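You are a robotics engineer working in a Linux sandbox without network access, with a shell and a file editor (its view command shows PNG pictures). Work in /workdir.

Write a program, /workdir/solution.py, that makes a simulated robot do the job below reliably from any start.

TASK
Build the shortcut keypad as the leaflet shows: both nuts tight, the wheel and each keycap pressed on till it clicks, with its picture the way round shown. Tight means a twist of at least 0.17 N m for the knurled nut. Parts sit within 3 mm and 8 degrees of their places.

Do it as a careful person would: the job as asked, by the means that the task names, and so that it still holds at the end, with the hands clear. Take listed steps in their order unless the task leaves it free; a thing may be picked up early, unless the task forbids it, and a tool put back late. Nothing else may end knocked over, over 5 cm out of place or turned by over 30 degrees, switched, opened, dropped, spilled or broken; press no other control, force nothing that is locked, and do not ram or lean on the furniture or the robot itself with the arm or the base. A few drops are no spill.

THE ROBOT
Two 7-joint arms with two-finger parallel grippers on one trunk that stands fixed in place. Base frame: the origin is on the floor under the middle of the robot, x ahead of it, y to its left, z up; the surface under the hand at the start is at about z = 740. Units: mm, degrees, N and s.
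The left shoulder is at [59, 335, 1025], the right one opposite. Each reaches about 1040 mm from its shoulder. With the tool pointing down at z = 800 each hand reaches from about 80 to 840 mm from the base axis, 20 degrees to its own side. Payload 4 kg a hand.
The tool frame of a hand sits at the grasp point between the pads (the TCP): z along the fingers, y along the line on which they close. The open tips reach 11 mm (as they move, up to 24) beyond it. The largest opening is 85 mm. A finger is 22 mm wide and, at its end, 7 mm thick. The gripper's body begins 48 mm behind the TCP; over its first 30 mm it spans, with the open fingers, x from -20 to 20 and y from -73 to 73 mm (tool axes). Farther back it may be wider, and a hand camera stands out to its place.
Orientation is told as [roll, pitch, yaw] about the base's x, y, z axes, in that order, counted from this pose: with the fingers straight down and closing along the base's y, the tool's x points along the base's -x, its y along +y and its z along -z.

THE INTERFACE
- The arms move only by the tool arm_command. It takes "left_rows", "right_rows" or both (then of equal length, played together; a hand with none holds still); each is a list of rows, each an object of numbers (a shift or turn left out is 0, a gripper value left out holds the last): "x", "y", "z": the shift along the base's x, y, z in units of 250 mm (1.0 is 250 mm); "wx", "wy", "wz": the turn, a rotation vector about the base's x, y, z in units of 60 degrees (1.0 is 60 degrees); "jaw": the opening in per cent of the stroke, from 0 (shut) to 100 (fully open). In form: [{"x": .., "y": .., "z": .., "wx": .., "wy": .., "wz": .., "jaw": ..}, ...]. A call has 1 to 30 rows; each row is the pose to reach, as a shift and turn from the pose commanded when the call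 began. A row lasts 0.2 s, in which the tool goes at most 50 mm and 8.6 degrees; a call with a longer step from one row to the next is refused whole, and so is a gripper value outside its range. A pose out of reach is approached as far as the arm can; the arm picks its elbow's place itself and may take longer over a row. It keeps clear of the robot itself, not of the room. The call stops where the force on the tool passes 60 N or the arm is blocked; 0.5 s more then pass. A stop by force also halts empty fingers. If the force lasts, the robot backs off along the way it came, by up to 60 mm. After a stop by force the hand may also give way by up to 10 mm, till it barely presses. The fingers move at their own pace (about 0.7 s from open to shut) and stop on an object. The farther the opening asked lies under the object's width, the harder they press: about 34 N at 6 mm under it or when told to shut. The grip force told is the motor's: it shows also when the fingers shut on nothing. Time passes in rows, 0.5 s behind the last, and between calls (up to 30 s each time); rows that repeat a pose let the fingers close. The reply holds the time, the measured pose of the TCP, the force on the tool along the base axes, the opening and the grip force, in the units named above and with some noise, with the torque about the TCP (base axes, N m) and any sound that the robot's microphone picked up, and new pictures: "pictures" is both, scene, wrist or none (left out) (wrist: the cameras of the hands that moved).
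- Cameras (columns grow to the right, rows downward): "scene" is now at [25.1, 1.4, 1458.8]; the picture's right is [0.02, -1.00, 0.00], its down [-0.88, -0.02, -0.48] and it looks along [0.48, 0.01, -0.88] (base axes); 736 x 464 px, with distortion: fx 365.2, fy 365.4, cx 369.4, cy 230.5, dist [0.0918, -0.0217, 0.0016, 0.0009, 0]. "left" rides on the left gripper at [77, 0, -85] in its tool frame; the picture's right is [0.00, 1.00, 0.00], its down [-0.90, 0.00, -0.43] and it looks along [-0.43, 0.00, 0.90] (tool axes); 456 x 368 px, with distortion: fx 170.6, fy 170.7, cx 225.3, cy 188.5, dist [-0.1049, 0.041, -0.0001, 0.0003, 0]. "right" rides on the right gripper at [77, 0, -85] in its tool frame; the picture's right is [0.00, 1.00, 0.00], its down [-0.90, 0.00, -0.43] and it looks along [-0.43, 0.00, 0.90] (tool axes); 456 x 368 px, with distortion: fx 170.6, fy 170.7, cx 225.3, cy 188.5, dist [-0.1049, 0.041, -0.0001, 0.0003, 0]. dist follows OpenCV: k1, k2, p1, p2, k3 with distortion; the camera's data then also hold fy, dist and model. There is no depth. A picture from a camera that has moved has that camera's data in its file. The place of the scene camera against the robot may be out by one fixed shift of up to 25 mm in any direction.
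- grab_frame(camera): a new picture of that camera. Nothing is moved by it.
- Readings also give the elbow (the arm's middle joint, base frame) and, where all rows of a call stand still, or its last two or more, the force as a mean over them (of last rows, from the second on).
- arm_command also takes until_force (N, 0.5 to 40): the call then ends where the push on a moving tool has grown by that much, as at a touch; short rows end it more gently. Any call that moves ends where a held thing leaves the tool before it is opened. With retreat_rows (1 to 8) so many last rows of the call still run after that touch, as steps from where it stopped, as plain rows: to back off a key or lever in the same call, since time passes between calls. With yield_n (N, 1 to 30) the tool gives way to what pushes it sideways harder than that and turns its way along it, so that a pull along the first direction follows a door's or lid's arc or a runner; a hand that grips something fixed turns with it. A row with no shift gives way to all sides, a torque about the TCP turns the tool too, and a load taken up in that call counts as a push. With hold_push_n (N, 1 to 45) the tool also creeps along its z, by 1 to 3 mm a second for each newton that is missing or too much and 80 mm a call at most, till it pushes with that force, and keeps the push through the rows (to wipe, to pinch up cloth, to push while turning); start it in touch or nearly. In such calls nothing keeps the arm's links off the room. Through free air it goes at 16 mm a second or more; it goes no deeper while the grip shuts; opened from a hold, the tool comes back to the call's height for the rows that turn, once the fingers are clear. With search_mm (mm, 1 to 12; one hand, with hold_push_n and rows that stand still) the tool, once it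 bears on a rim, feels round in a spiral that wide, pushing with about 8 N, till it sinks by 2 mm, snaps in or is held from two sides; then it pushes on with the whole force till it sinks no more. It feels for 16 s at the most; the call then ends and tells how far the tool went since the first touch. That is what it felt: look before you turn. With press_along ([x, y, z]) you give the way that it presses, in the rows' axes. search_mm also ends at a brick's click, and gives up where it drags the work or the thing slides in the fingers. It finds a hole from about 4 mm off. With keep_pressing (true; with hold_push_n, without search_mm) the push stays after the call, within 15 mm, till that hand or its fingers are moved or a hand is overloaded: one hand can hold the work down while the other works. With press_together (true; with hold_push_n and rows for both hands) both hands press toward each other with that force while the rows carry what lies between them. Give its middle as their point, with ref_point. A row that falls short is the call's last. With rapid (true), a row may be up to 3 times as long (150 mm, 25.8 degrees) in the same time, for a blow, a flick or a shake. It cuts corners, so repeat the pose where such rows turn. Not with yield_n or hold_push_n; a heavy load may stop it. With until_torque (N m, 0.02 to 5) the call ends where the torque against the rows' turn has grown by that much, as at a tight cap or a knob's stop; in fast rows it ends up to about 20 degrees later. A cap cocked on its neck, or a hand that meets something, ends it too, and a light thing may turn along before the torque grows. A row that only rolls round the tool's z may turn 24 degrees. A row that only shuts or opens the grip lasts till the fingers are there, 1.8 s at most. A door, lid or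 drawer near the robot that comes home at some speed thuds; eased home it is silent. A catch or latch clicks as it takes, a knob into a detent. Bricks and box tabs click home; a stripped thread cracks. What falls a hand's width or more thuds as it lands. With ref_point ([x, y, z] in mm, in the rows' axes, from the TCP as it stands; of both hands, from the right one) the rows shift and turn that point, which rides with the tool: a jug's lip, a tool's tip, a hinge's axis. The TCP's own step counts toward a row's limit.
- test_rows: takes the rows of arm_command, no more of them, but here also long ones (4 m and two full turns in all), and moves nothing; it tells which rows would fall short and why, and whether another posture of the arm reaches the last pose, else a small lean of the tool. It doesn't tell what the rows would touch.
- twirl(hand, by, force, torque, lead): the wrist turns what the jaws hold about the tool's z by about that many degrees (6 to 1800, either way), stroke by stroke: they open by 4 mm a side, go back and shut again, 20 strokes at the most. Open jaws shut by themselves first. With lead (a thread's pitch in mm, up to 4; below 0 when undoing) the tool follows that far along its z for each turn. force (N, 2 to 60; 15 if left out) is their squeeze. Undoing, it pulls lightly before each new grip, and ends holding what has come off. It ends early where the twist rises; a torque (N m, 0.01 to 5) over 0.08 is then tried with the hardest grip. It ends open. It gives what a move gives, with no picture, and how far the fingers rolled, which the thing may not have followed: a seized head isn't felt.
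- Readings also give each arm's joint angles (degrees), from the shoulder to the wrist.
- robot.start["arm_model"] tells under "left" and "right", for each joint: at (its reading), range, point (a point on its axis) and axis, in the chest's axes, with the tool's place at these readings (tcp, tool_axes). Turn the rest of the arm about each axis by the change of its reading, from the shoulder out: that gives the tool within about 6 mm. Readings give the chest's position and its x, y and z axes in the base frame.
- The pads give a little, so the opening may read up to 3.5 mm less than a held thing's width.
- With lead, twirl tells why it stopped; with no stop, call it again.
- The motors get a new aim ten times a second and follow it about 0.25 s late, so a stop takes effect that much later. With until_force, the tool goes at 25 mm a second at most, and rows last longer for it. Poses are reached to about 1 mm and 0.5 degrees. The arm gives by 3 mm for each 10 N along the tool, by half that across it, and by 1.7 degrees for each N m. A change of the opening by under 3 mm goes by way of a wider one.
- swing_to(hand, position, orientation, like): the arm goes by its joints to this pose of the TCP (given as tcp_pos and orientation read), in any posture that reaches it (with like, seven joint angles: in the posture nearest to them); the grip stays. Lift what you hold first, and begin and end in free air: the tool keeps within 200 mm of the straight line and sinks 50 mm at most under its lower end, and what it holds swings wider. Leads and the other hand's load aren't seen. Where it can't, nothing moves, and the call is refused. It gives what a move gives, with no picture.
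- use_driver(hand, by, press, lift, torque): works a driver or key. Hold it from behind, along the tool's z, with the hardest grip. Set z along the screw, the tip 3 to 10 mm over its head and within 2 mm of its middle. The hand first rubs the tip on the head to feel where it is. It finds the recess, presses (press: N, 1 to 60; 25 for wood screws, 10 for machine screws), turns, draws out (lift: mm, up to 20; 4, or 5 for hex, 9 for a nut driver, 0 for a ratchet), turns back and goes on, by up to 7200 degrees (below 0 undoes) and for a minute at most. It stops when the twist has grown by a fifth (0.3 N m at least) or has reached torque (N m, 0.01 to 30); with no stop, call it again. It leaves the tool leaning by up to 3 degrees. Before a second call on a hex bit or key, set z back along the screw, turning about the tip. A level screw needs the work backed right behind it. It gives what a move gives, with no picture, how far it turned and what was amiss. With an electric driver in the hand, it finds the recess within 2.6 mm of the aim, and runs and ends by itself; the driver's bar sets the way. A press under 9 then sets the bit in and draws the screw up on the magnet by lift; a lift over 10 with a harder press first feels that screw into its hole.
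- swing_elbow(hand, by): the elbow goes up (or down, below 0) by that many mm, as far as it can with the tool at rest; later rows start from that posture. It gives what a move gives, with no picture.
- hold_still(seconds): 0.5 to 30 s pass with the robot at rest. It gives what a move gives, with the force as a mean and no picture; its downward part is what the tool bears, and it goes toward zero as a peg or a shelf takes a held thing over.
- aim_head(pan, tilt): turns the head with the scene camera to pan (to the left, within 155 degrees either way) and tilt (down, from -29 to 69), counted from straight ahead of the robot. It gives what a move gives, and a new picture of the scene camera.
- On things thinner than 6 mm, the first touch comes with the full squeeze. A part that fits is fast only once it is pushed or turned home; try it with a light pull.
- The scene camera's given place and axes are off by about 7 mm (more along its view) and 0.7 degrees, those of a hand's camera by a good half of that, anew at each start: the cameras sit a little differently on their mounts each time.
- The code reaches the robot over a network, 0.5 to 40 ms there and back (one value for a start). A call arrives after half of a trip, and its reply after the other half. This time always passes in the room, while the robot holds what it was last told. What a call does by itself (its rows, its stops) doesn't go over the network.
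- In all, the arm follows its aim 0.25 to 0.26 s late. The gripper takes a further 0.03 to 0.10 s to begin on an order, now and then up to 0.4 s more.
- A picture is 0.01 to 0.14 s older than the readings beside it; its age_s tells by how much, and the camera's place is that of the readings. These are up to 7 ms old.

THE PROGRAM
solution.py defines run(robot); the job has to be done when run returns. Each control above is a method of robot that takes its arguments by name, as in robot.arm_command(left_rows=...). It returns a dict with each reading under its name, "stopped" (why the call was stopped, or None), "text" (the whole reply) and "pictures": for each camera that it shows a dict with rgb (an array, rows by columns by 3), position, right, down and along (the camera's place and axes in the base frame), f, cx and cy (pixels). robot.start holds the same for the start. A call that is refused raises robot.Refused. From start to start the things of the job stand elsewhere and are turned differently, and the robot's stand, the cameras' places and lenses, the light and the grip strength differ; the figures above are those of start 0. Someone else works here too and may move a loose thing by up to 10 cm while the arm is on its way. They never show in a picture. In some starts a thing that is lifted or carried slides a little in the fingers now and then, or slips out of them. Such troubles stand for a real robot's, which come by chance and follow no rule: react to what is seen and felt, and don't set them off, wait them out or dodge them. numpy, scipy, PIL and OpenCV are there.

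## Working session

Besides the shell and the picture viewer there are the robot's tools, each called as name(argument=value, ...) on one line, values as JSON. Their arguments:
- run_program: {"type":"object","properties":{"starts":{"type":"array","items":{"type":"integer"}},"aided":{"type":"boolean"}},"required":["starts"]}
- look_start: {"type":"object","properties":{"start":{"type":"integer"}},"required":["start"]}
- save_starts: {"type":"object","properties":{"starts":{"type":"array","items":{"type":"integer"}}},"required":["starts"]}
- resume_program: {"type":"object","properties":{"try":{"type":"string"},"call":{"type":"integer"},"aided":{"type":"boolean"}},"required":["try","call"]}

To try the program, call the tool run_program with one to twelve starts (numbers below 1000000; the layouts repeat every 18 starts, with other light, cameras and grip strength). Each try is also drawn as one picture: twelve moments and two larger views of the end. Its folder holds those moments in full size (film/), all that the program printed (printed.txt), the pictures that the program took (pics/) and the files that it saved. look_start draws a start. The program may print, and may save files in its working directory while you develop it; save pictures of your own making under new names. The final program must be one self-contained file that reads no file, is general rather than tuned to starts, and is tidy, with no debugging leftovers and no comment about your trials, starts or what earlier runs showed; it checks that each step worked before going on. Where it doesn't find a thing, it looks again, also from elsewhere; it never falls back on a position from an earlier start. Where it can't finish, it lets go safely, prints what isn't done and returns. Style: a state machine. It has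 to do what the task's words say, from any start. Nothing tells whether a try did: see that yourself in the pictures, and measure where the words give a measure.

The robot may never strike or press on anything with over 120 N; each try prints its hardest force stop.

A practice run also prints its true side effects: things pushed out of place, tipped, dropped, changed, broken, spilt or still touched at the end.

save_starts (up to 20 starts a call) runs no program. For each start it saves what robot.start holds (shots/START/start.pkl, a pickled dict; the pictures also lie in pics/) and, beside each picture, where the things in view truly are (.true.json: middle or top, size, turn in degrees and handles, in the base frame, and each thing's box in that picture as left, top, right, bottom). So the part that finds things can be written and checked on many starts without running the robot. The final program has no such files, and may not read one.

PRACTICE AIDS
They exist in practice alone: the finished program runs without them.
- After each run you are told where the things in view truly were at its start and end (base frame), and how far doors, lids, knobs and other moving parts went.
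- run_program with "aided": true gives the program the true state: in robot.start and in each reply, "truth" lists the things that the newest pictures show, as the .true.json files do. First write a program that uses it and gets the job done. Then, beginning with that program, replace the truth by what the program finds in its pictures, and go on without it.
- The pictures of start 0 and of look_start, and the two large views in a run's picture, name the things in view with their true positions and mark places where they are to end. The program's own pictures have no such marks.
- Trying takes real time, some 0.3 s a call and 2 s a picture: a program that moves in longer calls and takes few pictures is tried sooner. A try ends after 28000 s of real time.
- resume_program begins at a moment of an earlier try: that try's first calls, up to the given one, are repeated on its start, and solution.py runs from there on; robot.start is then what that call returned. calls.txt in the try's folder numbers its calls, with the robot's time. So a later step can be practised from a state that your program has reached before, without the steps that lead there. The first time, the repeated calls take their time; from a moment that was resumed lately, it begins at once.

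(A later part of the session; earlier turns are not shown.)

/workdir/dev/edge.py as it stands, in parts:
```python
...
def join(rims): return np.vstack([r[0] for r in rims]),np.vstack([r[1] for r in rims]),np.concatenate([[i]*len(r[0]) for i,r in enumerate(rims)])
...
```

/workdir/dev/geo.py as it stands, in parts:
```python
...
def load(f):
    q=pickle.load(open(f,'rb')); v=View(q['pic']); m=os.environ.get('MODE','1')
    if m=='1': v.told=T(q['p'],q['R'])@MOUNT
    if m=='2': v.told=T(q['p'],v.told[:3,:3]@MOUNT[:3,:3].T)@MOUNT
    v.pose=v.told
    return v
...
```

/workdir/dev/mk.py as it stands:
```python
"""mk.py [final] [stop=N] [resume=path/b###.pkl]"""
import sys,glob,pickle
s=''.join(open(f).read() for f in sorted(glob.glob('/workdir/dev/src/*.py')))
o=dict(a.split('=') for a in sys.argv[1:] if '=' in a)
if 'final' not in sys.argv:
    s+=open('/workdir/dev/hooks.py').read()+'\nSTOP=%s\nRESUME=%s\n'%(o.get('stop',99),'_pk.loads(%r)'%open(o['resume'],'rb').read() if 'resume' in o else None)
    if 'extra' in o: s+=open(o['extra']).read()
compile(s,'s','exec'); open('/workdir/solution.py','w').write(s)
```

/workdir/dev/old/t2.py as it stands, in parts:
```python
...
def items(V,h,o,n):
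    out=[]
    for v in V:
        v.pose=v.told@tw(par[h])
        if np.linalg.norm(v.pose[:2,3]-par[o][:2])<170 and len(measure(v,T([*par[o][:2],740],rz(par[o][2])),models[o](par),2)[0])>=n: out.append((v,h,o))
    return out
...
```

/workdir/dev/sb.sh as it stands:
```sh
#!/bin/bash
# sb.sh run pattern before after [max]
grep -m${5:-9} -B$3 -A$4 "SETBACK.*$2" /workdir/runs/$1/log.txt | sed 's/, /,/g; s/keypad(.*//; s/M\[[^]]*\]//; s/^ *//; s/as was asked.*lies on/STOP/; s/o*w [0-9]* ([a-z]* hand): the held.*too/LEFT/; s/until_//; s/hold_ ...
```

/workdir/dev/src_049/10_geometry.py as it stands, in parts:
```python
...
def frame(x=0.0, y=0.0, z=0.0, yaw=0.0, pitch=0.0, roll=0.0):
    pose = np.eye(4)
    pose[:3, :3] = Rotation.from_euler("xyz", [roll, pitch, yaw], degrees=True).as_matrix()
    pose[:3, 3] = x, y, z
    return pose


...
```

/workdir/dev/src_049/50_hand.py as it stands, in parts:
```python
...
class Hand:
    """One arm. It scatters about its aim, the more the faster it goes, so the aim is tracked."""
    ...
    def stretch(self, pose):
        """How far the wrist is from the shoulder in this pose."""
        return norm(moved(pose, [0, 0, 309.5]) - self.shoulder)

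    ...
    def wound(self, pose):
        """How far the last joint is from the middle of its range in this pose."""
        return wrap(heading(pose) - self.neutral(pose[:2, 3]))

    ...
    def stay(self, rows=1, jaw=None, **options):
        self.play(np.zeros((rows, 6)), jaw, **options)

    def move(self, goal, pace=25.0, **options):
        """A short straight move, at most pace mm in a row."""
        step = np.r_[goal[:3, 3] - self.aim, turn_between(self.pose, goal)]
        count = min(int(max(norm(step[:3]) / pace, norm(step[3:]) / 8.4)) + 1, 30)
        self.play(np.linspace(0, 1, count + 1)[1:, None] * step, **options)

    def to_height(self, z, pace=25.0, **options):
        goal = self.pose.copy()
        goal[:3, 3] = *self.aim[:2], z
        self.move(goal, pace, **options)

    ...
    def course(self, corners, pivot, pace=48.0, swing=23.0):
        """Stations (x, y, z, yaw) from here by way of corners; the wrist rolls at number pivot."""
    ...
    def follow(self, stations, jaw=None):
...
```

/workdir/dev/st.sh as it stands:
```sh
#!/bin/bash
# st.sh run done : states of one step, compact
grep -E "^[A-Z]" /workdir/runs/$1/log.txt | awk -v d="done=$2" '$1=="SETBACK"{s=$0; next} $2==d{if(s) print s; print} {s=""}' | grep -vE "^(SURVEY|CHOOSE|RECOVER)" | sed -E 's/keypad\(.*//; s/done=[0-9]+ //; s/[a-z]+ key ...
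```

```bash
cd /workdir/dev; ./st.sh 052_start140 13 | cut -c1-1800; echo;  ./sb.sh 052_start140 "does not click" 16 12 1; echo; ./st.sh 052_start141 0 | cut -c1-1500
```

```text
CHECK #598 l 180 (592.0 113.7 0.0 y154.5) | SEARCH #603 wheel r 180 (543.9 -177.9 0.0 y0.0) | AIM #606 wheel r 300 (544.3 -177.9 0.0 y0.0) | SETBACK the fingers did not close on the wheel| GRASP #612 wheel r 300 (544.3 -177.9 0.0 y0.0) | SEARCH #619 wheel r 300 (593.6 -253.9 0.0 y30.0) | AIM #622 wheel r 270 (595.0 -253.6 0.0 y30.0) | GRASP #626 wheel r 270 (595.0 -253.6 0.0 y30.0) | CARRY #632 wheel r 270 (595.0 -253.6 0.0 y30.0) | INSERT #636 wheel r 270 (595.0 -253.6 0.0 y30.0) | SETBACK the wheel does not click| PRESS #640 wheel r 270 (595.0 -253.6 0.0 y30.0) | .SEARCH #655 wheel r 270 (592.7 -257.0 0.0 y0.0) | AIM #658 wheel r 240 (628.0 -320.7 0.0 y0.0) | AIM #661 wheel r 300/0/-5 (720.2 -317.9 0.0 y0.0) | AIM #664 wheel r 90 (691.2 -347.4 0.0 y0.0) | AIM #667 wheel r 120 (718.5 -310.9 0.0 y0.0) | AIM #670 wheel r 90 (690.8 -347.6 0.0 y0.0) | AIM #671 wheel r 120 (690.8 -347.6 0.0 y0.0) | SEARCH #674 wheel r 120 (689.5 -354.5 0.0 y0.0) | AIM #677 wheel r 300 (586.7 -249.0 0.0 y0.0) | AIM #680 wheel r 0 (679.9 -278.1 0.0 y0.0) | AIM #683 wheel r 0 (723.3 -346.0 0.0 y0.0) | AIM #686 wheel r 0/-30 (696.5 -351.2 0.0 y0.0) | AIM #689 wheel r 300 (707.8 -263.5 0.0 y0.0) | SETBACK the wheel is out of reach| AIM #689 wheel r 300 (707.8 -263.5 0.0 y0.0) | .SEARCH #698 wheel r 300 (593.4 -259.5 0.0 y0.0) | AIM #701 wheel r 240 (584.9 -268.6 0.0 y0.0) | AIM #704 wheel r 210 (584.5 -258.6 0.0 y0.0) | AIM #707 wheel r 180 (582.3 -252.3 0.0 y0.0) | AIM #710 wheel r 180 (544.9 -247.8 0.0 y0.0) | AIM #713 wheel r 240 (596.9 -271.4 0.0 y0.0) | AIM #714 wheel r 150 (596.9 -271.4 0.0 y0.0) | SEARCH #717 wheel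 r 150 (689.4 -355.1 0.0 y0.0) | AIM #720 wheel r 0 (597.2 -249.4 0.0 y-74.5) | AIM #723 wheel r 0/-30 (726.2 -326.2 0.0 y-74.5) | AIM #726 wheel r 150 (612.4 -286.2 0.0 y-74.5)

GRASP done=13 #626 t1071 wheel right turn=270 part(595.0 -253.6 0.0 y30.0) 
#627 t1072 r n4 -> 596.7 -253.0 55.3 y-60.3 w21.9 F[0.7,-0.8,0.3] | wheel [ -0.7 1. -19.3] y-179 tilt0 g43
#628 t1075 r n11 -> 497.4 -110.3 54.5 y-21.2 w21.9 F[0.1,0.4,-0.2] | wheel [ -1.4 0.3 -19.5] y-140 tilt0 g43
#629 t1076 r n2 -> 495.5 -111.6 79.6 y-21.3 w21.9 F[-0.7,-1.0,0.9] | wheel [ -0.5 0.6 -18.6] y-140 tilt0 g43
#630 t1077 r n1 -> 495.8 -111.5 80.0 y-21.3 w21.9 F[0.0,0.1,-0.2] | wheel [ -0.8 0.5 -19. ] y-140 tilt0 g42
#632 t1078 r n3 -> 409.4 -76.0 80.8 y-20.8 w21.9 F[0.4,0.2,0.9] | wheel [ -0.4 0. -18.8] y-139 tilt0 g43
CARRY done=13 #632 t1078 wheel right turn=270 part(595.0 -253.6 0.0 y30.0) 
#633 t1080 r n3 -> 431.6 -18.1 82.2 y-21.5 w21.9 F[-0.6,0.3,-0.2] | wheel [ -0.6 0.1 -19.2] y-140 tilt0 g43
#634 t1080 r n1 force=3 -> 430.8 -18.5 75.8 y-21.0 w21.9 F[0.7,0.1,0.0] | wheel [ -0.8 0.5 -18.8] y-139 tilt0 g43
#635 t1083 r n10 force=2 -> 431.6 -16.9 67.9 y-21.0 w21.9 F[0.2,-0.2,0.7] | wheel [ -0.6 -0.1 -18.9] y-139 tilt0 g43
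#636 t1089 r n30 hp=4 -> 432.1 -17.6 58.3 y-21.1 w21.9 F[-0.1,-1.4,3.8] ['heard: snap'] | wheel [ -1.1 0.6 -19.3] y-140 tilt0 g43
INSERT done=13 #636 t1089 wheel right turn=270 part(595.0 -253.6 0.0 y30.0) 
#637 t1092 r n8 hp=14 -> 432.1 -17.5 58.3 y-21.1 w21.9 F[-2.0,-4.6,14.8] | wheel [ -1.1 0.5 -19.3] y-140 tilt0 g43
#638 t1094 r n8 hp=16 -> 432.1 -17.5 58.3 y-21.1 w21.9 F[-2.7,-5.2,15.7] | wheel [ -1.1 0.5 -19.3] y-140 tilt0 g42
#639 t1096 r n8 hp=19 -> 432.1 -17.5 58.3 y-21.1 w21.9 F[-3.1,-2.7,18.9] | wheel [ -1.1 0.5 -19.3] y-140 tilt0 g43
#640 t1098 r n8 hp=22 -> 432.2 -17.5 58.3 y-21.1 w21.9 F[-5.1,-4.0,21.5] | wheel [ -1.2 0.5 -19.3] y-140 tilt0 g42
SETBACK the wheel does not click
PRESS done=13 #640 t1098 wheel right turn=270 part(595.0 -253.6 0.0 y30.0) 
#641 t1099 r n3 -> 432.2 -17.4 58.3 y-21.1 w21.9 F[-4.9,-4.3,21.3] | wheel [ -1.2 0.4 -19.3] y-140 tilt0 g43
#642 t1101 r n5 -> 431.7 -16.7 80.4 y-21.1 w21.9 F[0.2,-1.6,-3.8] | wheel [ -0.7 0.7 -19.4] y-139 tilt9 g43
#643 t1105 r n18 -> 596.4 -253.5 58.1 y-60.5 w21.6 F[-2.6,1.6,2.7] | wheel [ -0.4 0.5 -19.1] y-174 tilt0 g43
#644 t1106 r n1 force=3 -> 596.4 -253.8 58.1 y-60.5 w21.6 F[-2.4,-1.0,-0.9] STOP | wheel [ -0.4 0.8 -19.1] y-174 tilt0 g43
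#645 t1106 r n23 force=3 -> 597.0 -253.2 58.0 y-60.3 w21.6 F[-0.4,0.5,-2.8] STOP | wheel [ 0. 0.2 -19. ] y-174 tilt0 g42
#646 t1107 r n1 jaw=31 -> 598.1 -252.0 58.1 y-60.0 w30.9 F[-0.2,-0.4,-0.3] 
RECOVER done=13 #646 t1107 wheel right turn=270 part(595.0 -253.6 0.0 y30.0) 
#647 t1108 r n2 -> 596.4 -251.3 90.9 y-60.0 w30.9 F[0.1,0.4,0.3] 
#648 t1111 r n8 -> 402.9 -423.6 278.8 y-80.0 w30.9 F[1.1,0.5,-0.6] 
SURVEY done=13 #649 t1112 wheel right turn=270 part(595.0 -253.6 0.0 y30.0) 
CHOOSE done=13 #649 t1112 wheel right turn=270 partNone 

AIM #3 battery l 0 (332.1 303.4 0.0 y67.0) | CALIBRATE #15 battery l 0 (332.1 303.4 0.0 y67.0) | AIM #21 battery l 0 (331.5 303.5 0.0 y70.0) | AIM #24 battery l 0 (331.4 303.8 0.0 y69.8) | GRASP #28 battery l 0 (331.4 303.8 0.0 y69.8) | CARRY #34 battery l 0 (331.4 303.8 0.0 y69.8) | SETBACK the part slipped out of the fingers| INSERT #35 battery l 0 (331.4 303.8 0.0 y69.8) | AIM #40 battery r 180 (476.5 -22.7 0.0 y87.0) | CALIBRATE #52 battery r 180 (476.5 -22.7 0.0 y87.0) | AIM #58 battery r 180 (474.3 -24.2 0.0 y92.6) | SETBACK the fingers met something on their way to the battery| GRASP #60 battery r 180 (474.3 -24.2 0.0 y92.6) | AIM #67 battery l 0 (474.5 -23.6 0.0 y90.8) | AIM #70 battery l 0 (474.7 -23.4 0.0 y88.6) | SETBACK the fingers met something on their way to the battery| GRASP #72 battery l 0 (474.7 -23.4 0.0 y88.6) | AIM #79 battery r 180/0/17 (475.0 -23.3 0.0 y89.7) | SETBACK the fingers met something on their way to the battery| GRASP #81 battery r 180/0/17 (475.0 -23.3 0.0 y89.7) | AIM #88 battery r 180/0/-17 None | ..........................................SETBACK the battery is not found| .AIM #217 battery r 180 (433.4 -12.4 25.5 y94.3) | AIM #221 battery l 0/15 (474.6 -23.5 0.0 y89.3) | AIM #224 battery l 0 (474.4 -23.4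 0.0 y89.3) | SETBACK the fingers met something on their way to the battery| GRASP #226 battery l 0 (474.4 -23.4 0.0 y89.3) | AIM #233 battery l 0/0/17 (474.3 -23.5 0.0 y88.9) | AIM #236 battery l 0/0/17 (474.5 -23.7 0.0 y89.2) | SETBACK t
```

```bash
cd /workdir/dev; sed -n '83,87p' ../runs/052_start137/calls.txt | cut -c1-600; grep -B3 "fell short" ../runs/052_start137/log.txt | cut -c1-110 | sed -n 5,60p; grep "^CARRY" ../runs/052_start137/log.txt | cut -c1-150
```

```text
83 137.8 s arm_command
84 138.6 s arm_command
85 138.6 s grab_frame
86 140.3 s arm_command
87 141.5 s arm_command
--
    #124 t206 l n1 -> 682.3 146.1 91.9 y100.1 w70.4 F[0.0, -0.5, 0.4] M[-0.05, 0.01, -0.04]   
SEARCH done=3 #125 t206 nut left turn=180 part(679.1 101.9 0.0 y0.0) keypad(535.9 65.4 0.0 y-109.4) cpu0.6
    #126 t210 l n6 jaw=32 -> 679.1 118.3 91.0 y1.3 w31.5 F[0.0, 0.0, 0.9] M[-0.01, -0.01, 0.03]   
SETBACK the left hand fell short of its goal
--
    #131 t222 l n1 -> 684.7 159.9 122.0 y80.1 w70.2 F[0.6, -0.1, -0.3] M[-0.03, -0.02, 0.02]   
SEARCH done=3 #132 t222 nut left turn=0 part(679.4 101.8 0.0 y91.3) keypad(535.9 65.4 0.0 y-109.4) cpu3.3
    #133 t228 l n6 jaw=32 -> 682.9 122.1 100.1 y3.3 w31.6 F[-0.7, 0.1, -0.2] M[0.0, 0.01, 0.0]   
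SETBACK the left hand fell short of its goal
--
    #138 t239 l n1 -> 674.2 158.6 117.1 y100.1 w70.7 F[0.0, 0.1, 0.3] M[0.0, -0.02, -0.03]   
SEARCH done=3 #139 t239 nut left turn=270 part(679.3 101.9 0.0 y91.3) keypad(535.9 65.4 0.0 y-109.4) cpu3.3
    #140 t245 l n7 jaw=32 -> 678.1 117.0 99.0 y2.6 w31.2 F[0.4, -1.0, 0.1] M[0.01, -0.02, -0.02]   
SETBACK the left hand fell short of its goal
--
    #145 t257 l n1 -> 683.9 153.6 111.5 y80.4 w70.4 F[-0.7, -0.4, -0.1] M[-0.01, -0.01, 0.01]   
SEARCH done=3 #146 t257 nut left turn=270 part(679.5 101.9 0.0 y91.3) keypad(535.9 65.4 0.0 y-109.4) cpu3.6
    #147 t263 l n6 jaw=32 -> 685.2 123.6 102.7 y2.9 w31.7 F[-0.6, -0.3, -0.6] M[0.04, 0.01, -0.03]   
SETBACK the left hand fell short of its goal
--
    #152 t274 l n1 -> 673.0 156.5 117.8 y99.9 w70.3 F[0.4, -0.9, -0.1] M[0.01, -0.02, 0.02]   
SEARCH done=3 #153 t274 nut left turn=270 part(679.4 102.1 0.0 y91.3) keypad(535.9 65.4 0.0 y-109.4) cpu3.6
    #154 t280 l n7 jaw=32 -> 677.0 114.8 98.4 y2.2 w31.5 F[-0.2, -0.1, -0.5] M[0.0, 0.0, -0.02]   
SETBACK the left hand fell short of its goal
--
    #159 t290 l n1 -> 686.3 159.1 116.7 y80.0 w70.0 F[-0.2, 0.6, 0.5] M[-0.01, -0.01, 0.01]   
SEARCH done=3 #160 t290 nut left turn=270 part(679.1 101.7 0.0 y91.3) keypad(535.9 65.4 0.0 y-109.4) cpu3.5
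    #161 t296 l n6 jaw=32 -> 680.6 117.5 98.6 y2.4 w31.8 F[0.9, 0.6, -0.3] M[0.07, 0.01, -0.02]   
SETBACK the left hand fell short of its goal
--
    #166 t308 l n1 -> 688.9 157.8 114.7 y79.8 w70.3 F[0.1, 0.0, 0.2] M[0.0, 0.01, 0.01]   
SEARCH done=3 #167 t308 nut left turn=270 part(679.4 101.7 0.0 y91.3) keypad(535.9 65.4 0.0 y-109.4) cpu3.1
    #168 t314 l n6 jaw=32 -> 682.5 118.3 98.4 y2.8 w31.6 F[0.1, -0.5, 0.2] M[0.03, -0.04, 0.0]   
SETBACK the left hand fell short of its goal
--
    #187 t356 l n1 -> 690.6 148.5 116.2 y79.7 w70.2 F[1.0, 0.8, -0.1] M[0.0, 0.02, 0.01]   
SEARCH done=3 #188 t356 nut left turn=270 part(679.2 101.8 0.0 y92.4) keypad(535.9 65.4 0.0 y-109.4) cpu3.6
    #189 t361 l n3 jaw=32 -> 683.8 122.1 100.9 y64.2 w31.6 F[0.5, -0.3, 0.7] M[-0.02, -0.01, 0.03]   
SETBACK the left hand fell short of its goal
--
    #194 t374 l n1 -> 673.4 150.8 117.2 y100.2 w70.4 F[0.1, -0.2, -0.5] M[-0.02, -0.03, -0.03]   
SEARCH done=3 #195 t374 nut left turn=330 part(679.1 101.7 0.0 y92.4) keypad(535.9 65.4 0.0 y-109.4) cpu3.7
    #196 t379 l n4 jaw=32 -> 676.3 114.0 98.6 y63.1 w31.6 F[-0.5, -0.8, 0.4] M[0.04, 0.0, -0.02]   
SETBACK the left hand fell short of its goal
--
    #215 t420 l n1 -> 686.2 152.1 119.7 y80.0 w70.5 F[-0.2, -0.4, 0.2] M[0.05, -0.01, 0.04]   
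SEARCH done=3 #216 t420 nut left turn=330 part(679.2 101.7 0.0 y153.3) keypad(535.9 65.4 0.0 y-109.4) cpu3.5
    #217 t426 l n6 jaw=32 -> 681.1 116.1 98.0 y4.5 w31.7 F[0.6, -0.5, 0.8] M[0.01, 0.05, -0.01]   
SETBACK the left hand fell short of its goal
--
    #236 t466 l n1 -> 684.8 151.1 116.7 y80.0 w70.6 F[0.5, 0.7, 0.1] M[-0.01, 0.03, -0.04]   
SEARCH done=3 #237 t466 nut left turn=210 part(679.3 101.9 0.0 y94.1) keypad(535.9 65.4 0.0 y-109.4) cpu4.0
    #238 t476 l n12 jaw=32 -> 682.3 119.5 102.2 y-54.2 w31.7 F[-0.5, -0.3, -0.1] M[0.02, -0.03, 0.0]   
SETBACK the left hand fell short of its goal
--
CARRY done=0 #34 t58 battery left turn=0 part(356.6 246.1 0.0 y28.7) keypad(535.9 65.5 0.0 y70.6) cpu0.6
CARRY done=1 #61 t98 board left turn=180 part(514.3 310.2 0.0 y-95.9) keypad(535.8 65.9 0.0 y70.6) cpu0.7
CARRY done=2 #86 t140 plate left turn=180 part(656.8 293.7 0.0 y-89.7) keypad(535.1 67.0 0.0 y-109.6) cpu0.6
CARRY done=2 #111 t186 plate left turn=180 part(656.2 294.5 0.0 y-90.0) keypad(535.2 66.8 0.0 y-109.5) cpu0.7
```

```bash
cd /workdir/dev; cat > x9.py <<'E'

def run(robot):
    np.set_printoptions(precision=1,suppress=True,linewidth=200)
    r=robot.hold_still(seconds=.5); robot.start=r
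    print(r['text'])
    class S:
        start=r
        def arm_command(s,**k):
            try: print('TEST',robot.test_rows(**{a:b for a,b in k.items() if 'rows' in a})['text'][:600])
            except Exception as e: print(e)
            q=robot.arm_command(**k); print('\n'.join(l for l in q['text'].splitlines() if not l.startswith(('right','chest','head','left_f','left_gr')))); return q
    h=Hand(S(),'left'); g=frame(679,102,92,0)
    print(h.stretch(g),h.wound(g))
    try: h.follow(h.course([g],0),32)
    except Setback as e: print(e)
    h.stay(5)
    h.move(g)
E
python3 mk.py extra=x9.py
```

```text
(no output)
```

resume_program(try="052_start137", call=125)

```text
start 137: the program ran to its end; ended at 212 s after 7 calls; force stops 0; side effects: none; picture: runs/053_start137/film.png
truly, at the start (base frame, mm): keypad case middle [536.0, 66.0, 761.0], turned -109.0 degrees; flat battery middle [357.0, 246.0, 746.0], turned 28.0 degrees; switch board middle [514.0, 310.0, 751.0], turned -96.0 degrees; key plate middle [657.0, 294.0, 744.0], turned -90.0 degrees; knurled nut middle [672.0, 32.0, 748.0], turned -69.0 degrees; knurled nut middle [679.0, 102.0, 748.0], turned -22.0 degrees; red keycap middle [570.0, -170.0, 746.0], turned -114.0 degrees; green keycap middle [577.0, -242.0, 746.0], turned 123.0 degrees; yellow keycap middle [329.0, 154.0, 746.0], turned 17.0 degrees; blue keycap middle [637.0, 132.0, 746.0], turned -152.0 degrees; white keycap middle [420.0, 191.0, 746.0], turned 66.0 degrees; black keycap middle [710.0, -247.0, 746.0], turned -77.0 degrees; orange keycap middle [430.0, 83.0, 746.0], turned -41.0 degrees; purple keycap middle [617.0, -201.0, 746.0], turned 105.0 degrees; keypad wheel middle [418.0,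 -20.0, 748.0], turned -58.0 degrees; keypad leaflet middle [842.0, 188.0, 873.0], turned -100.0 degrees
truly, at the end (base frame, mm): keypad case middle [536.0, 66.0, 761.0], turned -109.0 degrees; switch board middle [536.0, 66.0, 770.0], turned -109.0 degrees; key plate middle [536.0, 65.0, 765.0], turned -109.0 degrees; knurled nut middle [672.0, 32.0, 748.0], turned -69.0 degrees; knurled nut middle [679.0, 102.0, 748.0], turned -22.0 degrees; red keycap middle [570.0, -170.0, 746.0], turned -114.0 degrees; green keycap middle [577.0, -242.0, 746.0], turned 123.0 degrees; yellow keycap middle [329.0, 154.0, 746.0], turned 17.0 degrees; blue keycap middle [637.0, 132.0, 746.0], turned -152.0 degrees; white keycap middle [420.0, 191.0, 746.0], turned 66.0 degrees; black keycap middle [710.0, -247.0, 746.0], turned -77.0 degrees; orange keycap middle [430.0, 83.0, 746.0], turned -41.0 degrees; purple keycap middle [617.0, -201.0, 746.0], turned 105.0 degrees; keypad wheel middle [418.0, -20.0, 748.0], turned -58.0 degrees; keypad leaflet middle [842.0, 188.0, 873.0], turned -100.0 degrees; putty eraser middle [498.0, -510.0, 749.0], turned -98.0 degrees
time_s: 207.5
left_tcp_pos: [682.2, 146.1, 831.9]
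left_orientation: [-0.1, 0.2, 100.1]
left_force: [-0.3, 0.5, 0.3]
left_mean force: [-0.04, -0.18, 0.07]
left_ft_torque: [0.02, 0.01, 0.02]
left_grip_width: 70.6
left_grasp_force: 0.0
left_joint angles: [172.8, -72.2, 108.8, 54.9, 64.6, 85.5, 36.1]
left_elbow: [459.8, 368.5, 1159.7]
right_tcp_pos: [403.7, -421.7, 1019.0]
right_orientation: [0.2, 0.0, -80.0]
right_force: [-0.1, 0.5, 0.1]
right_mean force: [0.22, -0.12, 0.18]
right_ft_torque: [0.03, 0.0, 0.01]
right_grip_width: 85.2
right_grasp_force: 0.0
right_joint angles: [-3.9, 8.1, 13.1, 103.0, -2.1, 68.9, 117.6]
right_elbow: [121.3, -341.9, 1442.9]
chest position: [-0.0, -0.1, 1024.8]
chest axes: [[1.0, 0.0, 0.0], [0.0, 1.0, 0.0], [0.0, 0.0, 1.0]]
head pan, tilt: [-0.1, 55.0]
672.5037174618442 -144.40345591491308
TEST left hand would fall short: row 6 (row 6: joint 1 at its end (1 is at the shoulder); short by 15.0 mm and 1.0 degrees; another posture of the arm reaches the last pose)
time_s: 210.0
left_tcp_pos: [676.1, 114.3, 830.4]
left_orientation: [0.0, 0.2, 0.8]
left_joint angles: [175.5, -78.7, 94.0, 53.0, 78.4, 93.8, 130.7]
left_elbow: [472.1, 349.3, 1115.1]
left hand out of reach, approached as far as the arm can: row 6 (row 6: joint 1 at its end (1 is at the shoulder); short by 13.0 mm and 1.0 degrees)
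left joints allow a turn about the tool's z of: [40.0, -300.0]
TEST every row is in reach
time_s: 211.5
left_tcp_pos: [676.0, 113.8, 830.6]
left_orientation: [0.0, 0.1, 0.9]
left_mean force: [-0.08, 0.07, -0.18]
left_joint angles: [175.5, -78.6, 94.0, 53.2, 78.4, 93.7, 130.5]
left_elbow: [472.1, 349.3, 1115.1]
left joints allow a turn about the tool's z of: [40.0, -300.0]
TEST left hand would fall short: row 1 (row 1: joint 1 at its end (1 is at the shoulder); short by 12.0 mm and 1.0 degrees; another posture of the arm reaches the last pose)
time_s: 212.3
left_tcp_pos: [676.7, 113.9, 830.9]
left_orientation: [0.0, 0.2, 1.0]
left_joint angles: [175.6, -79.2, 92.6, 52.9, 79.7, 94.5, 130.4]
left_elbow: [471.6, 349.0, 1111.4]
left hand out of reach, approached as far as the arm can: row 1 (row 1: joint 1 at its end (1 is at the shoulder); short by 13.0 mm and 1.0 degrees)
left joints allow a turn about the tool's z of: [40.0, -300.0]
```

save_starts(starts=[137])

```text
shots/137: start.pkl, pics/000_scene.true.json, pics/000_right.true.json, pics/000_left.true.json
```

```bash
cd /workdir; python3 - <<'E'
import pickle,glob
for f in sorted(glob.glob('shots/*/start.pkl'),key=lambda s:int(s.split('/')[1])):
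    s=pickle.load(open(f,'rb')); print(f.split('/')[1],[round(a) for a in s['left_joint angles']],[round(a) for a in s['right_joint angles']],s['left_elbow'][2])
for side in ('left','right'):
    print(s['arm_model'][side])
E
```

```text
0 [-12, 30, -47, 82, 22, 77, 144] [-27, 30, -62, 85, 27, 81, 144] 1392.2
1 [-5, 31, -42, 78, 21, 79, 143] [-21, 32, -56, 89, 27, 74, 142] 1388.4
2 [-8, 30, -43, 79, 20, 79, 145] [-14, 29, -49, 78, 22, 82, 145] 1390.0
3 [-36, 28, -68, 87, 26, 82, 147] [-25, 18, -61, 89, 16, 82, 142] 1403.3
4 [14, 22, -24, 80, 9, 80, 142] [-47, 38, -89, 92, 38, 88, 137] 1420.6
5 [-12, 25, -39, 84, 16, 76, 152] [-34, 40, -63, 82, 35, 79, 150] 1407.8
6 [3, 19, -35, 79, 11, 85, 142] [-32, 21, -72, 89, 20, 84, 139] 1424.6
7 [-20, 32, -54, 90, 26, 72, 142] [-12, 29, -49, 77, 22, 84, 145] 1388.0
8 [-42, 27, -71, 91, 26, 80, 149] [-16, 16, -50, 87, 13, 82, 145] 1400.9
9 [-12, 30, -44, 88, 22, 71, 145] [-24, 32, -58, 90, 28, 74, 142] 1392.0
10 [5, 32, -29, 77, 15, 75, 146] [-38, 39, -67, 83, 36, 81, 150] 1387.2
11 [-45, 39, -89, 91, 39, 88, 136] [7, 22, -33, 82, 12, 80, 140] 1357.3
12 [8, 34, -30, 72, 17, 78, 142] [-33, 35, -76, 84, 34, 86, 138] 1373.6
13 [8, 20, -29, 84, 10, 78, 142] [-30, 33, -70, 85, 31, 83, 140] 1419.1
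14 [-1, 28, -31, 82, 15, 73, 149] [0, 20, -39, 83, 13, 81, 141] 1395.8
15 [40, 18, -5, 85, 2, 77, 135] [-33, 35, -57, 84, 30, 77, 154] 1423.3
16 [-14, 31, -51, 82, 24, 79, 143] [-7, 32, -44, 81, 23, 76, 142] 1388.8
17 [8, 35, -30, 74, 17, 75, 142] [-43, 37, -85, 90, 37, 87, 137] 1373.3
18 [-4, 31, -38, 83, 20, 72, 144] [-44, 37, -86, 91, 37, 87, 137] 1384.1
19 [9, 20, -27, 84, 9, 79, 144] [-20, 30, -54, 86, 25, 76, 144] 1420.0
20 [-18, 32, -53, 88, 26, 74, 142] [-13, 32, -49, 83, 25, 76, 142] 1384.0
21 [-2, 21, -23, 79, 8, 81, 158] [-9, 33, -47, 80, 24, 77, 141] 1417.4
22 [-3, 31, -41, 74, 20, 82, 144] [-42, 38, -85, 92, 38, 86, 135] 1384.6
23 [-1, 34, -42, 74, 22, 80, 140] [-27, 32, -67, 82, 29, 85, 141] 1376.6
24 [0, 18, -36, 81, 10, 85, 145] [-37, 36, -80, 88, 36, 86, 137] 1427.8
25 [-10, 31, -43, 85, 22, 73, 144] [-26, 30, -59, 89, 26, 76, 144] 1389.5
26 [-39, 25, -68, 85, 23, 85, 151] [-11, 31, -48, 78, 23, 80, 143] 1409.0
27 [-30, 30, -64, 89, 28, 78, 144] [-15, 19, -52, 88, 15, 81, 142] 1390.6
137 [136, -49, 82, 96, 48, 92, 124] [8, 23, -32, 81, 12, 80, 139] 1304.9
{'at': [135.95, -48.94, 81.96, 95.67, 48.35, 92.29, 124.45], 'range': [[-175.0, 175.0], [-126.0, 126.0], [-175.0, 175.0], [2.0, 145.0], [-175.0, 175.0], [-117.0, 117.0], [-175.0, 175.0]], 'point': [[60.0, 330.0, -128.4], [63.7, 326.1, 0.0], [182.2, 431.9, 138.2], [292.6, 539.9, 281.1], [406.9, 366.0, 294.2], [466.7, 278.7, 298.5], [466.6, 278.6, 131.0]], 'axis': [[0.0, 0.0, -1.0], [0.6953, -0.7187, 0.0], [0.5419, 0.5243, 0.6568], [0.5647, 0.3516, -0.7467], [0.5659, -0.8235, 0.0401], [0.8242, 0.5663, 0.0], [0.0, -0.0001, -1.0]], 'slides': [False, False, False, False, False, False, False], 'tcp': [466.6, 278.6, -11.0], 'tool_axes': [[-1.0, -0.0007, 0.0], [-0.0007, 1.0, -0.0001], [0.0, -0.0001, -1.0]]}
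{'at': [8.48, 22.56, -32.31, 80.75, 12.02, 80.12, 139.16], 'range': [[-175.0, 175.0], [-126.0, 126.0], [-175.0, 175.0], [2.0, 145.0], [-175.0, 175.0], [-117.0, 117.0], [-175.0, 175.0]], 'point': [[60.0, -330.0, -128.4], [60.8, -335.3, 0.0], [141.6, -329.7, 194.3], [217.5, -312.9, 389.9], [368.9, -173.7, 355.4], [447.7, -105.3, 337.2], [447.6, -105.2, 169.8]], 'axis': [[0.0, 0.0, 1.0], [-0.1475, 0.9891, 0.0], [-0.3794, -0.0566, -0.9235], [-0.6128, 0.7631, 0.205], [-0.7451, -0.6445, 0.1716], [-0.6542, 0.7563, -0.0001], [-0.0001, 0.0, 1.0]], 'slides': [False, False, False, False, False, False, False], 'tcp': [447.6, -105.2, 27.7], 'tool_axes': [[-1.0, -0.0004, -0.0001], [-0.0004, 1.0, 0.0], [0.0001, 0.0, -1.0]]}
```

```bash
cd /workdir/dev; cat > x9.py <<'E'

def run(robot):
    def show(q): print('\n'.join(l for l in q['text'].splitlines() if not l.startswith(('right','chest','head','left_f','left_gr'))))
    h=Hand(robot,'left'); h.to_height(400)
    good=[0,20,0,85,0,75,120]
    def sw(like,pos=[400,420,1140],yaw=80):
        try:
            q=robot.swing_to(hand='left',position=pos,orientation=[0,0,yaw],like=like); print(like,q['time_s'],q['left_tcp_pos'],q['left_orientation'],q['left_joint angles'],q['stopped'],q['text'].splitlines()[-1][:150])
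        except robot.Refused as e: print(like,'refused',e)
    sw(good)
    for bad in ([-136,-49,-170,96,48,92,124],[0,20,-30,80,-170,-80,-40],[170,-30,140,85,20,80,140],[-90,70,-110,90,60,110,120],[90,60,70,90,-60,90,170],[136,-49,82,96,-132,-92,-56]):
        sw(bad,[480,240,1020],0); sw(good)
E
python3 mk.py extra=x9.py
```

```text
(no output)
```

run_program(starts=[137], aided=true)

```text
start 137: the program ran to its end; ended at 98 s after 14 calls; force stops 0; side effects: none; picture: runs/055_start137/film.png
truly, at the start (base frame, mm): keypad case middle [536.0, 66.0, 761.0], turned -109.0 degrees; flat battery middle [357.0, 246.0, 746.0], turned 28.0 degrees; switch board middle [514.0, 310.0, 751.0], turned -96.0 degrees; key plate middle [657.0, 294.0, 744.0], turned -90.0 degrees; knurled nut middle [672.0, 32.0, 748.0], turned -69.0 degrees; knurled nut middle [679.0, 102.0, 748.0], turned -22.0 degrees; red keycap middle [570.0, -170.0, 746.0], turned -114.0 degrees; green keycap middle [577.0, -242.0, 746.0], turned 123.0 degrees; yellow keycap middle [329.0, 154.0, 746.0], turned 17.0 degrees; blue keycap middle [637.0, 132.0, 746.0], turned -152.0 degrees; white keycap middle [420.0, 191.0, 746.0], turned 66.0 degrees; black keycap middle [710.0, -247.0, 746.0], turned -77.0 degrees; orange keycap middle [430.0, 83.0, 746.0], turned -41.0 degrees; purple keycap middle [617.0, -201.0, 746.0], turned 105.0 degrees; keypad wheel middle [418.0, -20.0, 748.0], turned -58.0 degrees; keypad leaflet middle [842.0, 188.0, 873.0], turned -100.0 degrees
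truly, at the end (base frame, mm): keypad case middle [536.0, 66.0, 761.0], turned -109.0 degrees; flat battery middle [357.0, 246.0, 746.0], turned 28.0 degrees; switch board middle [514.0, 310.0, 751.0], turned -96.0 degrees; key plate middle [657.0, 294.0, 744.0], turned -90.0 degrees; knurled nut middle [672.0, 32.0, 748.0], turned -69.0 degrees; knurled nut middle [679.0, 102.0, 748.0], turned -22.0 degrees; red keycap middle [570.0, -170.0, 746.0], turned -114.0 degrees; green keycap middle [577.0, -242.0, 746.0], turned 123.0 degrees; yellow keycap middle [329.0, 154.0, 746.0], turned 17.0 degrees; blue keycap middle [637.0, 132.0, 746.0], turned -152.0 degrees; white keycap middle [420.0, 191.0, 746.0], turned 66.0 degrees; black keycap middle [710.0, -247.0, 746.0], turned -77.0 degrees; orange keycap middle [430.0, 83.0, 746.0], turned -41.0 degrees; purple keycap middle [617.0, -201.0, 746.0], turned 105.0 degrees; keypad wheel middle [418.0, -20.0, 748.0], turned -58.0 degrees
[0, 20, 0, 85, 0, 75, 120] 8.9 [399.7, 420.2, 1140.2] [0.1, -0.1, 79.9] [-3.4, 4.8, 13.0, 84.3, -1.0, 91.1, 116.4] None head pan, tilt: [2.5, 57.4]
[-136, -49, -170, 96, 48, 92, 124] 13.9 [480.3, 239.8, 1020.0] [0.0, 0.3, 0.2] [-32.4, 46.8, -89.7, 87.8, 46.6, 91.5, 124.1] None head pan, tilt: [2.5, 57.4]
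[0, 20, 0, 85, 0, 75, 120] 18.9 [399.6, 420.4, 1140.6] [0.0, -0.2, 79.8] [-13.7, 5.0, 1.3, 83.9, 0.1, 91.0, 115.3] None head pan, tilt: [2.5, 57.4]
[0, 20, -30, 80, -170, -80, -40] 29.7 [480.5, 239.6, 1020.3] [0.3, -0.1, -0.1] [-15.2, 22.8, -39.8, 88.6, -164.8, -74.1, -26.4] None head pan, tilt: [2.5, 57.4]
[0, 20, 0, 85, 0, 75, 120] 40.5 [399.8, 420.2, 1140.2] [-0.3, -0.2, 79.9] [-12.0, 4.8, 3.4, 84.2, -0.3, 90.7, 115.5] None head pan, tilt: [2.5, 57.4]
[170, -30, 140, 85, 20, 80, 140] 48.4 [479.8, 240.0, 1019.6] [-0.1, -0.1, 0.2] [152.6, -24.4, 126.4, 91.2, 20.1, 74.6, 150.6] None head pan, tilt: [2.5, 57.4]
[0, 20, 0, 85, 0, 75, 120] 56.2 [400.1, 419.6, 1139.9] [-0.2, 0.0, 80.0] [-4.5, 4.7, 11.8, 84.4, -1.1, 90.8, 116.2] None head pan, tilt: [2.5, 57.4]
[-90, 70, -110, 90, 60, 110, 120] 61.2 [479.9, 239.8, 1019.5] [0.0, 0.1, -0.1] [-32.5, 46.9, -90.0, 88.0, 46.8, 91.4, 124.0] None head pan, tilt: [2.5, 57.4]
[0, 20, 0, 85, 0, 75, 120] 66.2 [399.9, 420.3, 1140.0] [0.0, 0.1, 79.8] [-11.0, 5.0, 4.7, 84.0, -0.5, 91.0, 115.9] None head pan, tilt: [2.5, 57.4]
[90, 60, 70, 90, -60, 90, 170] 69.8 [479.6, 239.6, 1019.6] [0.2, 0.1, 0.0] [23.3, 18.1, 15.3, 90.1, -4.8, 72.6, 172.8] None head pan, tilt: [2.5, 57.4]
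[0, 20, 0, 85, 0, 75, 120] 73.4 [399.4, 420.8, 1139.7] [0.1, 0.3, 79.8] [-7.7, 5.0, 8.6, 84.0, -0.9, 91.2, 116.4] None head pan, tilt: [2.5, 57.4]
[136, -49, 82, 96, -132, -92, -56] 87.1 [480.3, 240.2, 1019.8] [-0.1, 0.0, 0.0] [-32.8, 47.1, -90.5, 88.2, -133.0, -91.5, -56.3] None head pan, tilt: [2.5, 57.4]
[0, 20, 0, 85, 0, 75, 120] 98.0 [399.7, 419.9, 1140.5] [-0.1, 0.0, 80.2] [-12.4, 4.9, 3.0, 84.0, -0.3, 91.0, 115.2] None head pan, tilt: [2.5, 57.4]
```

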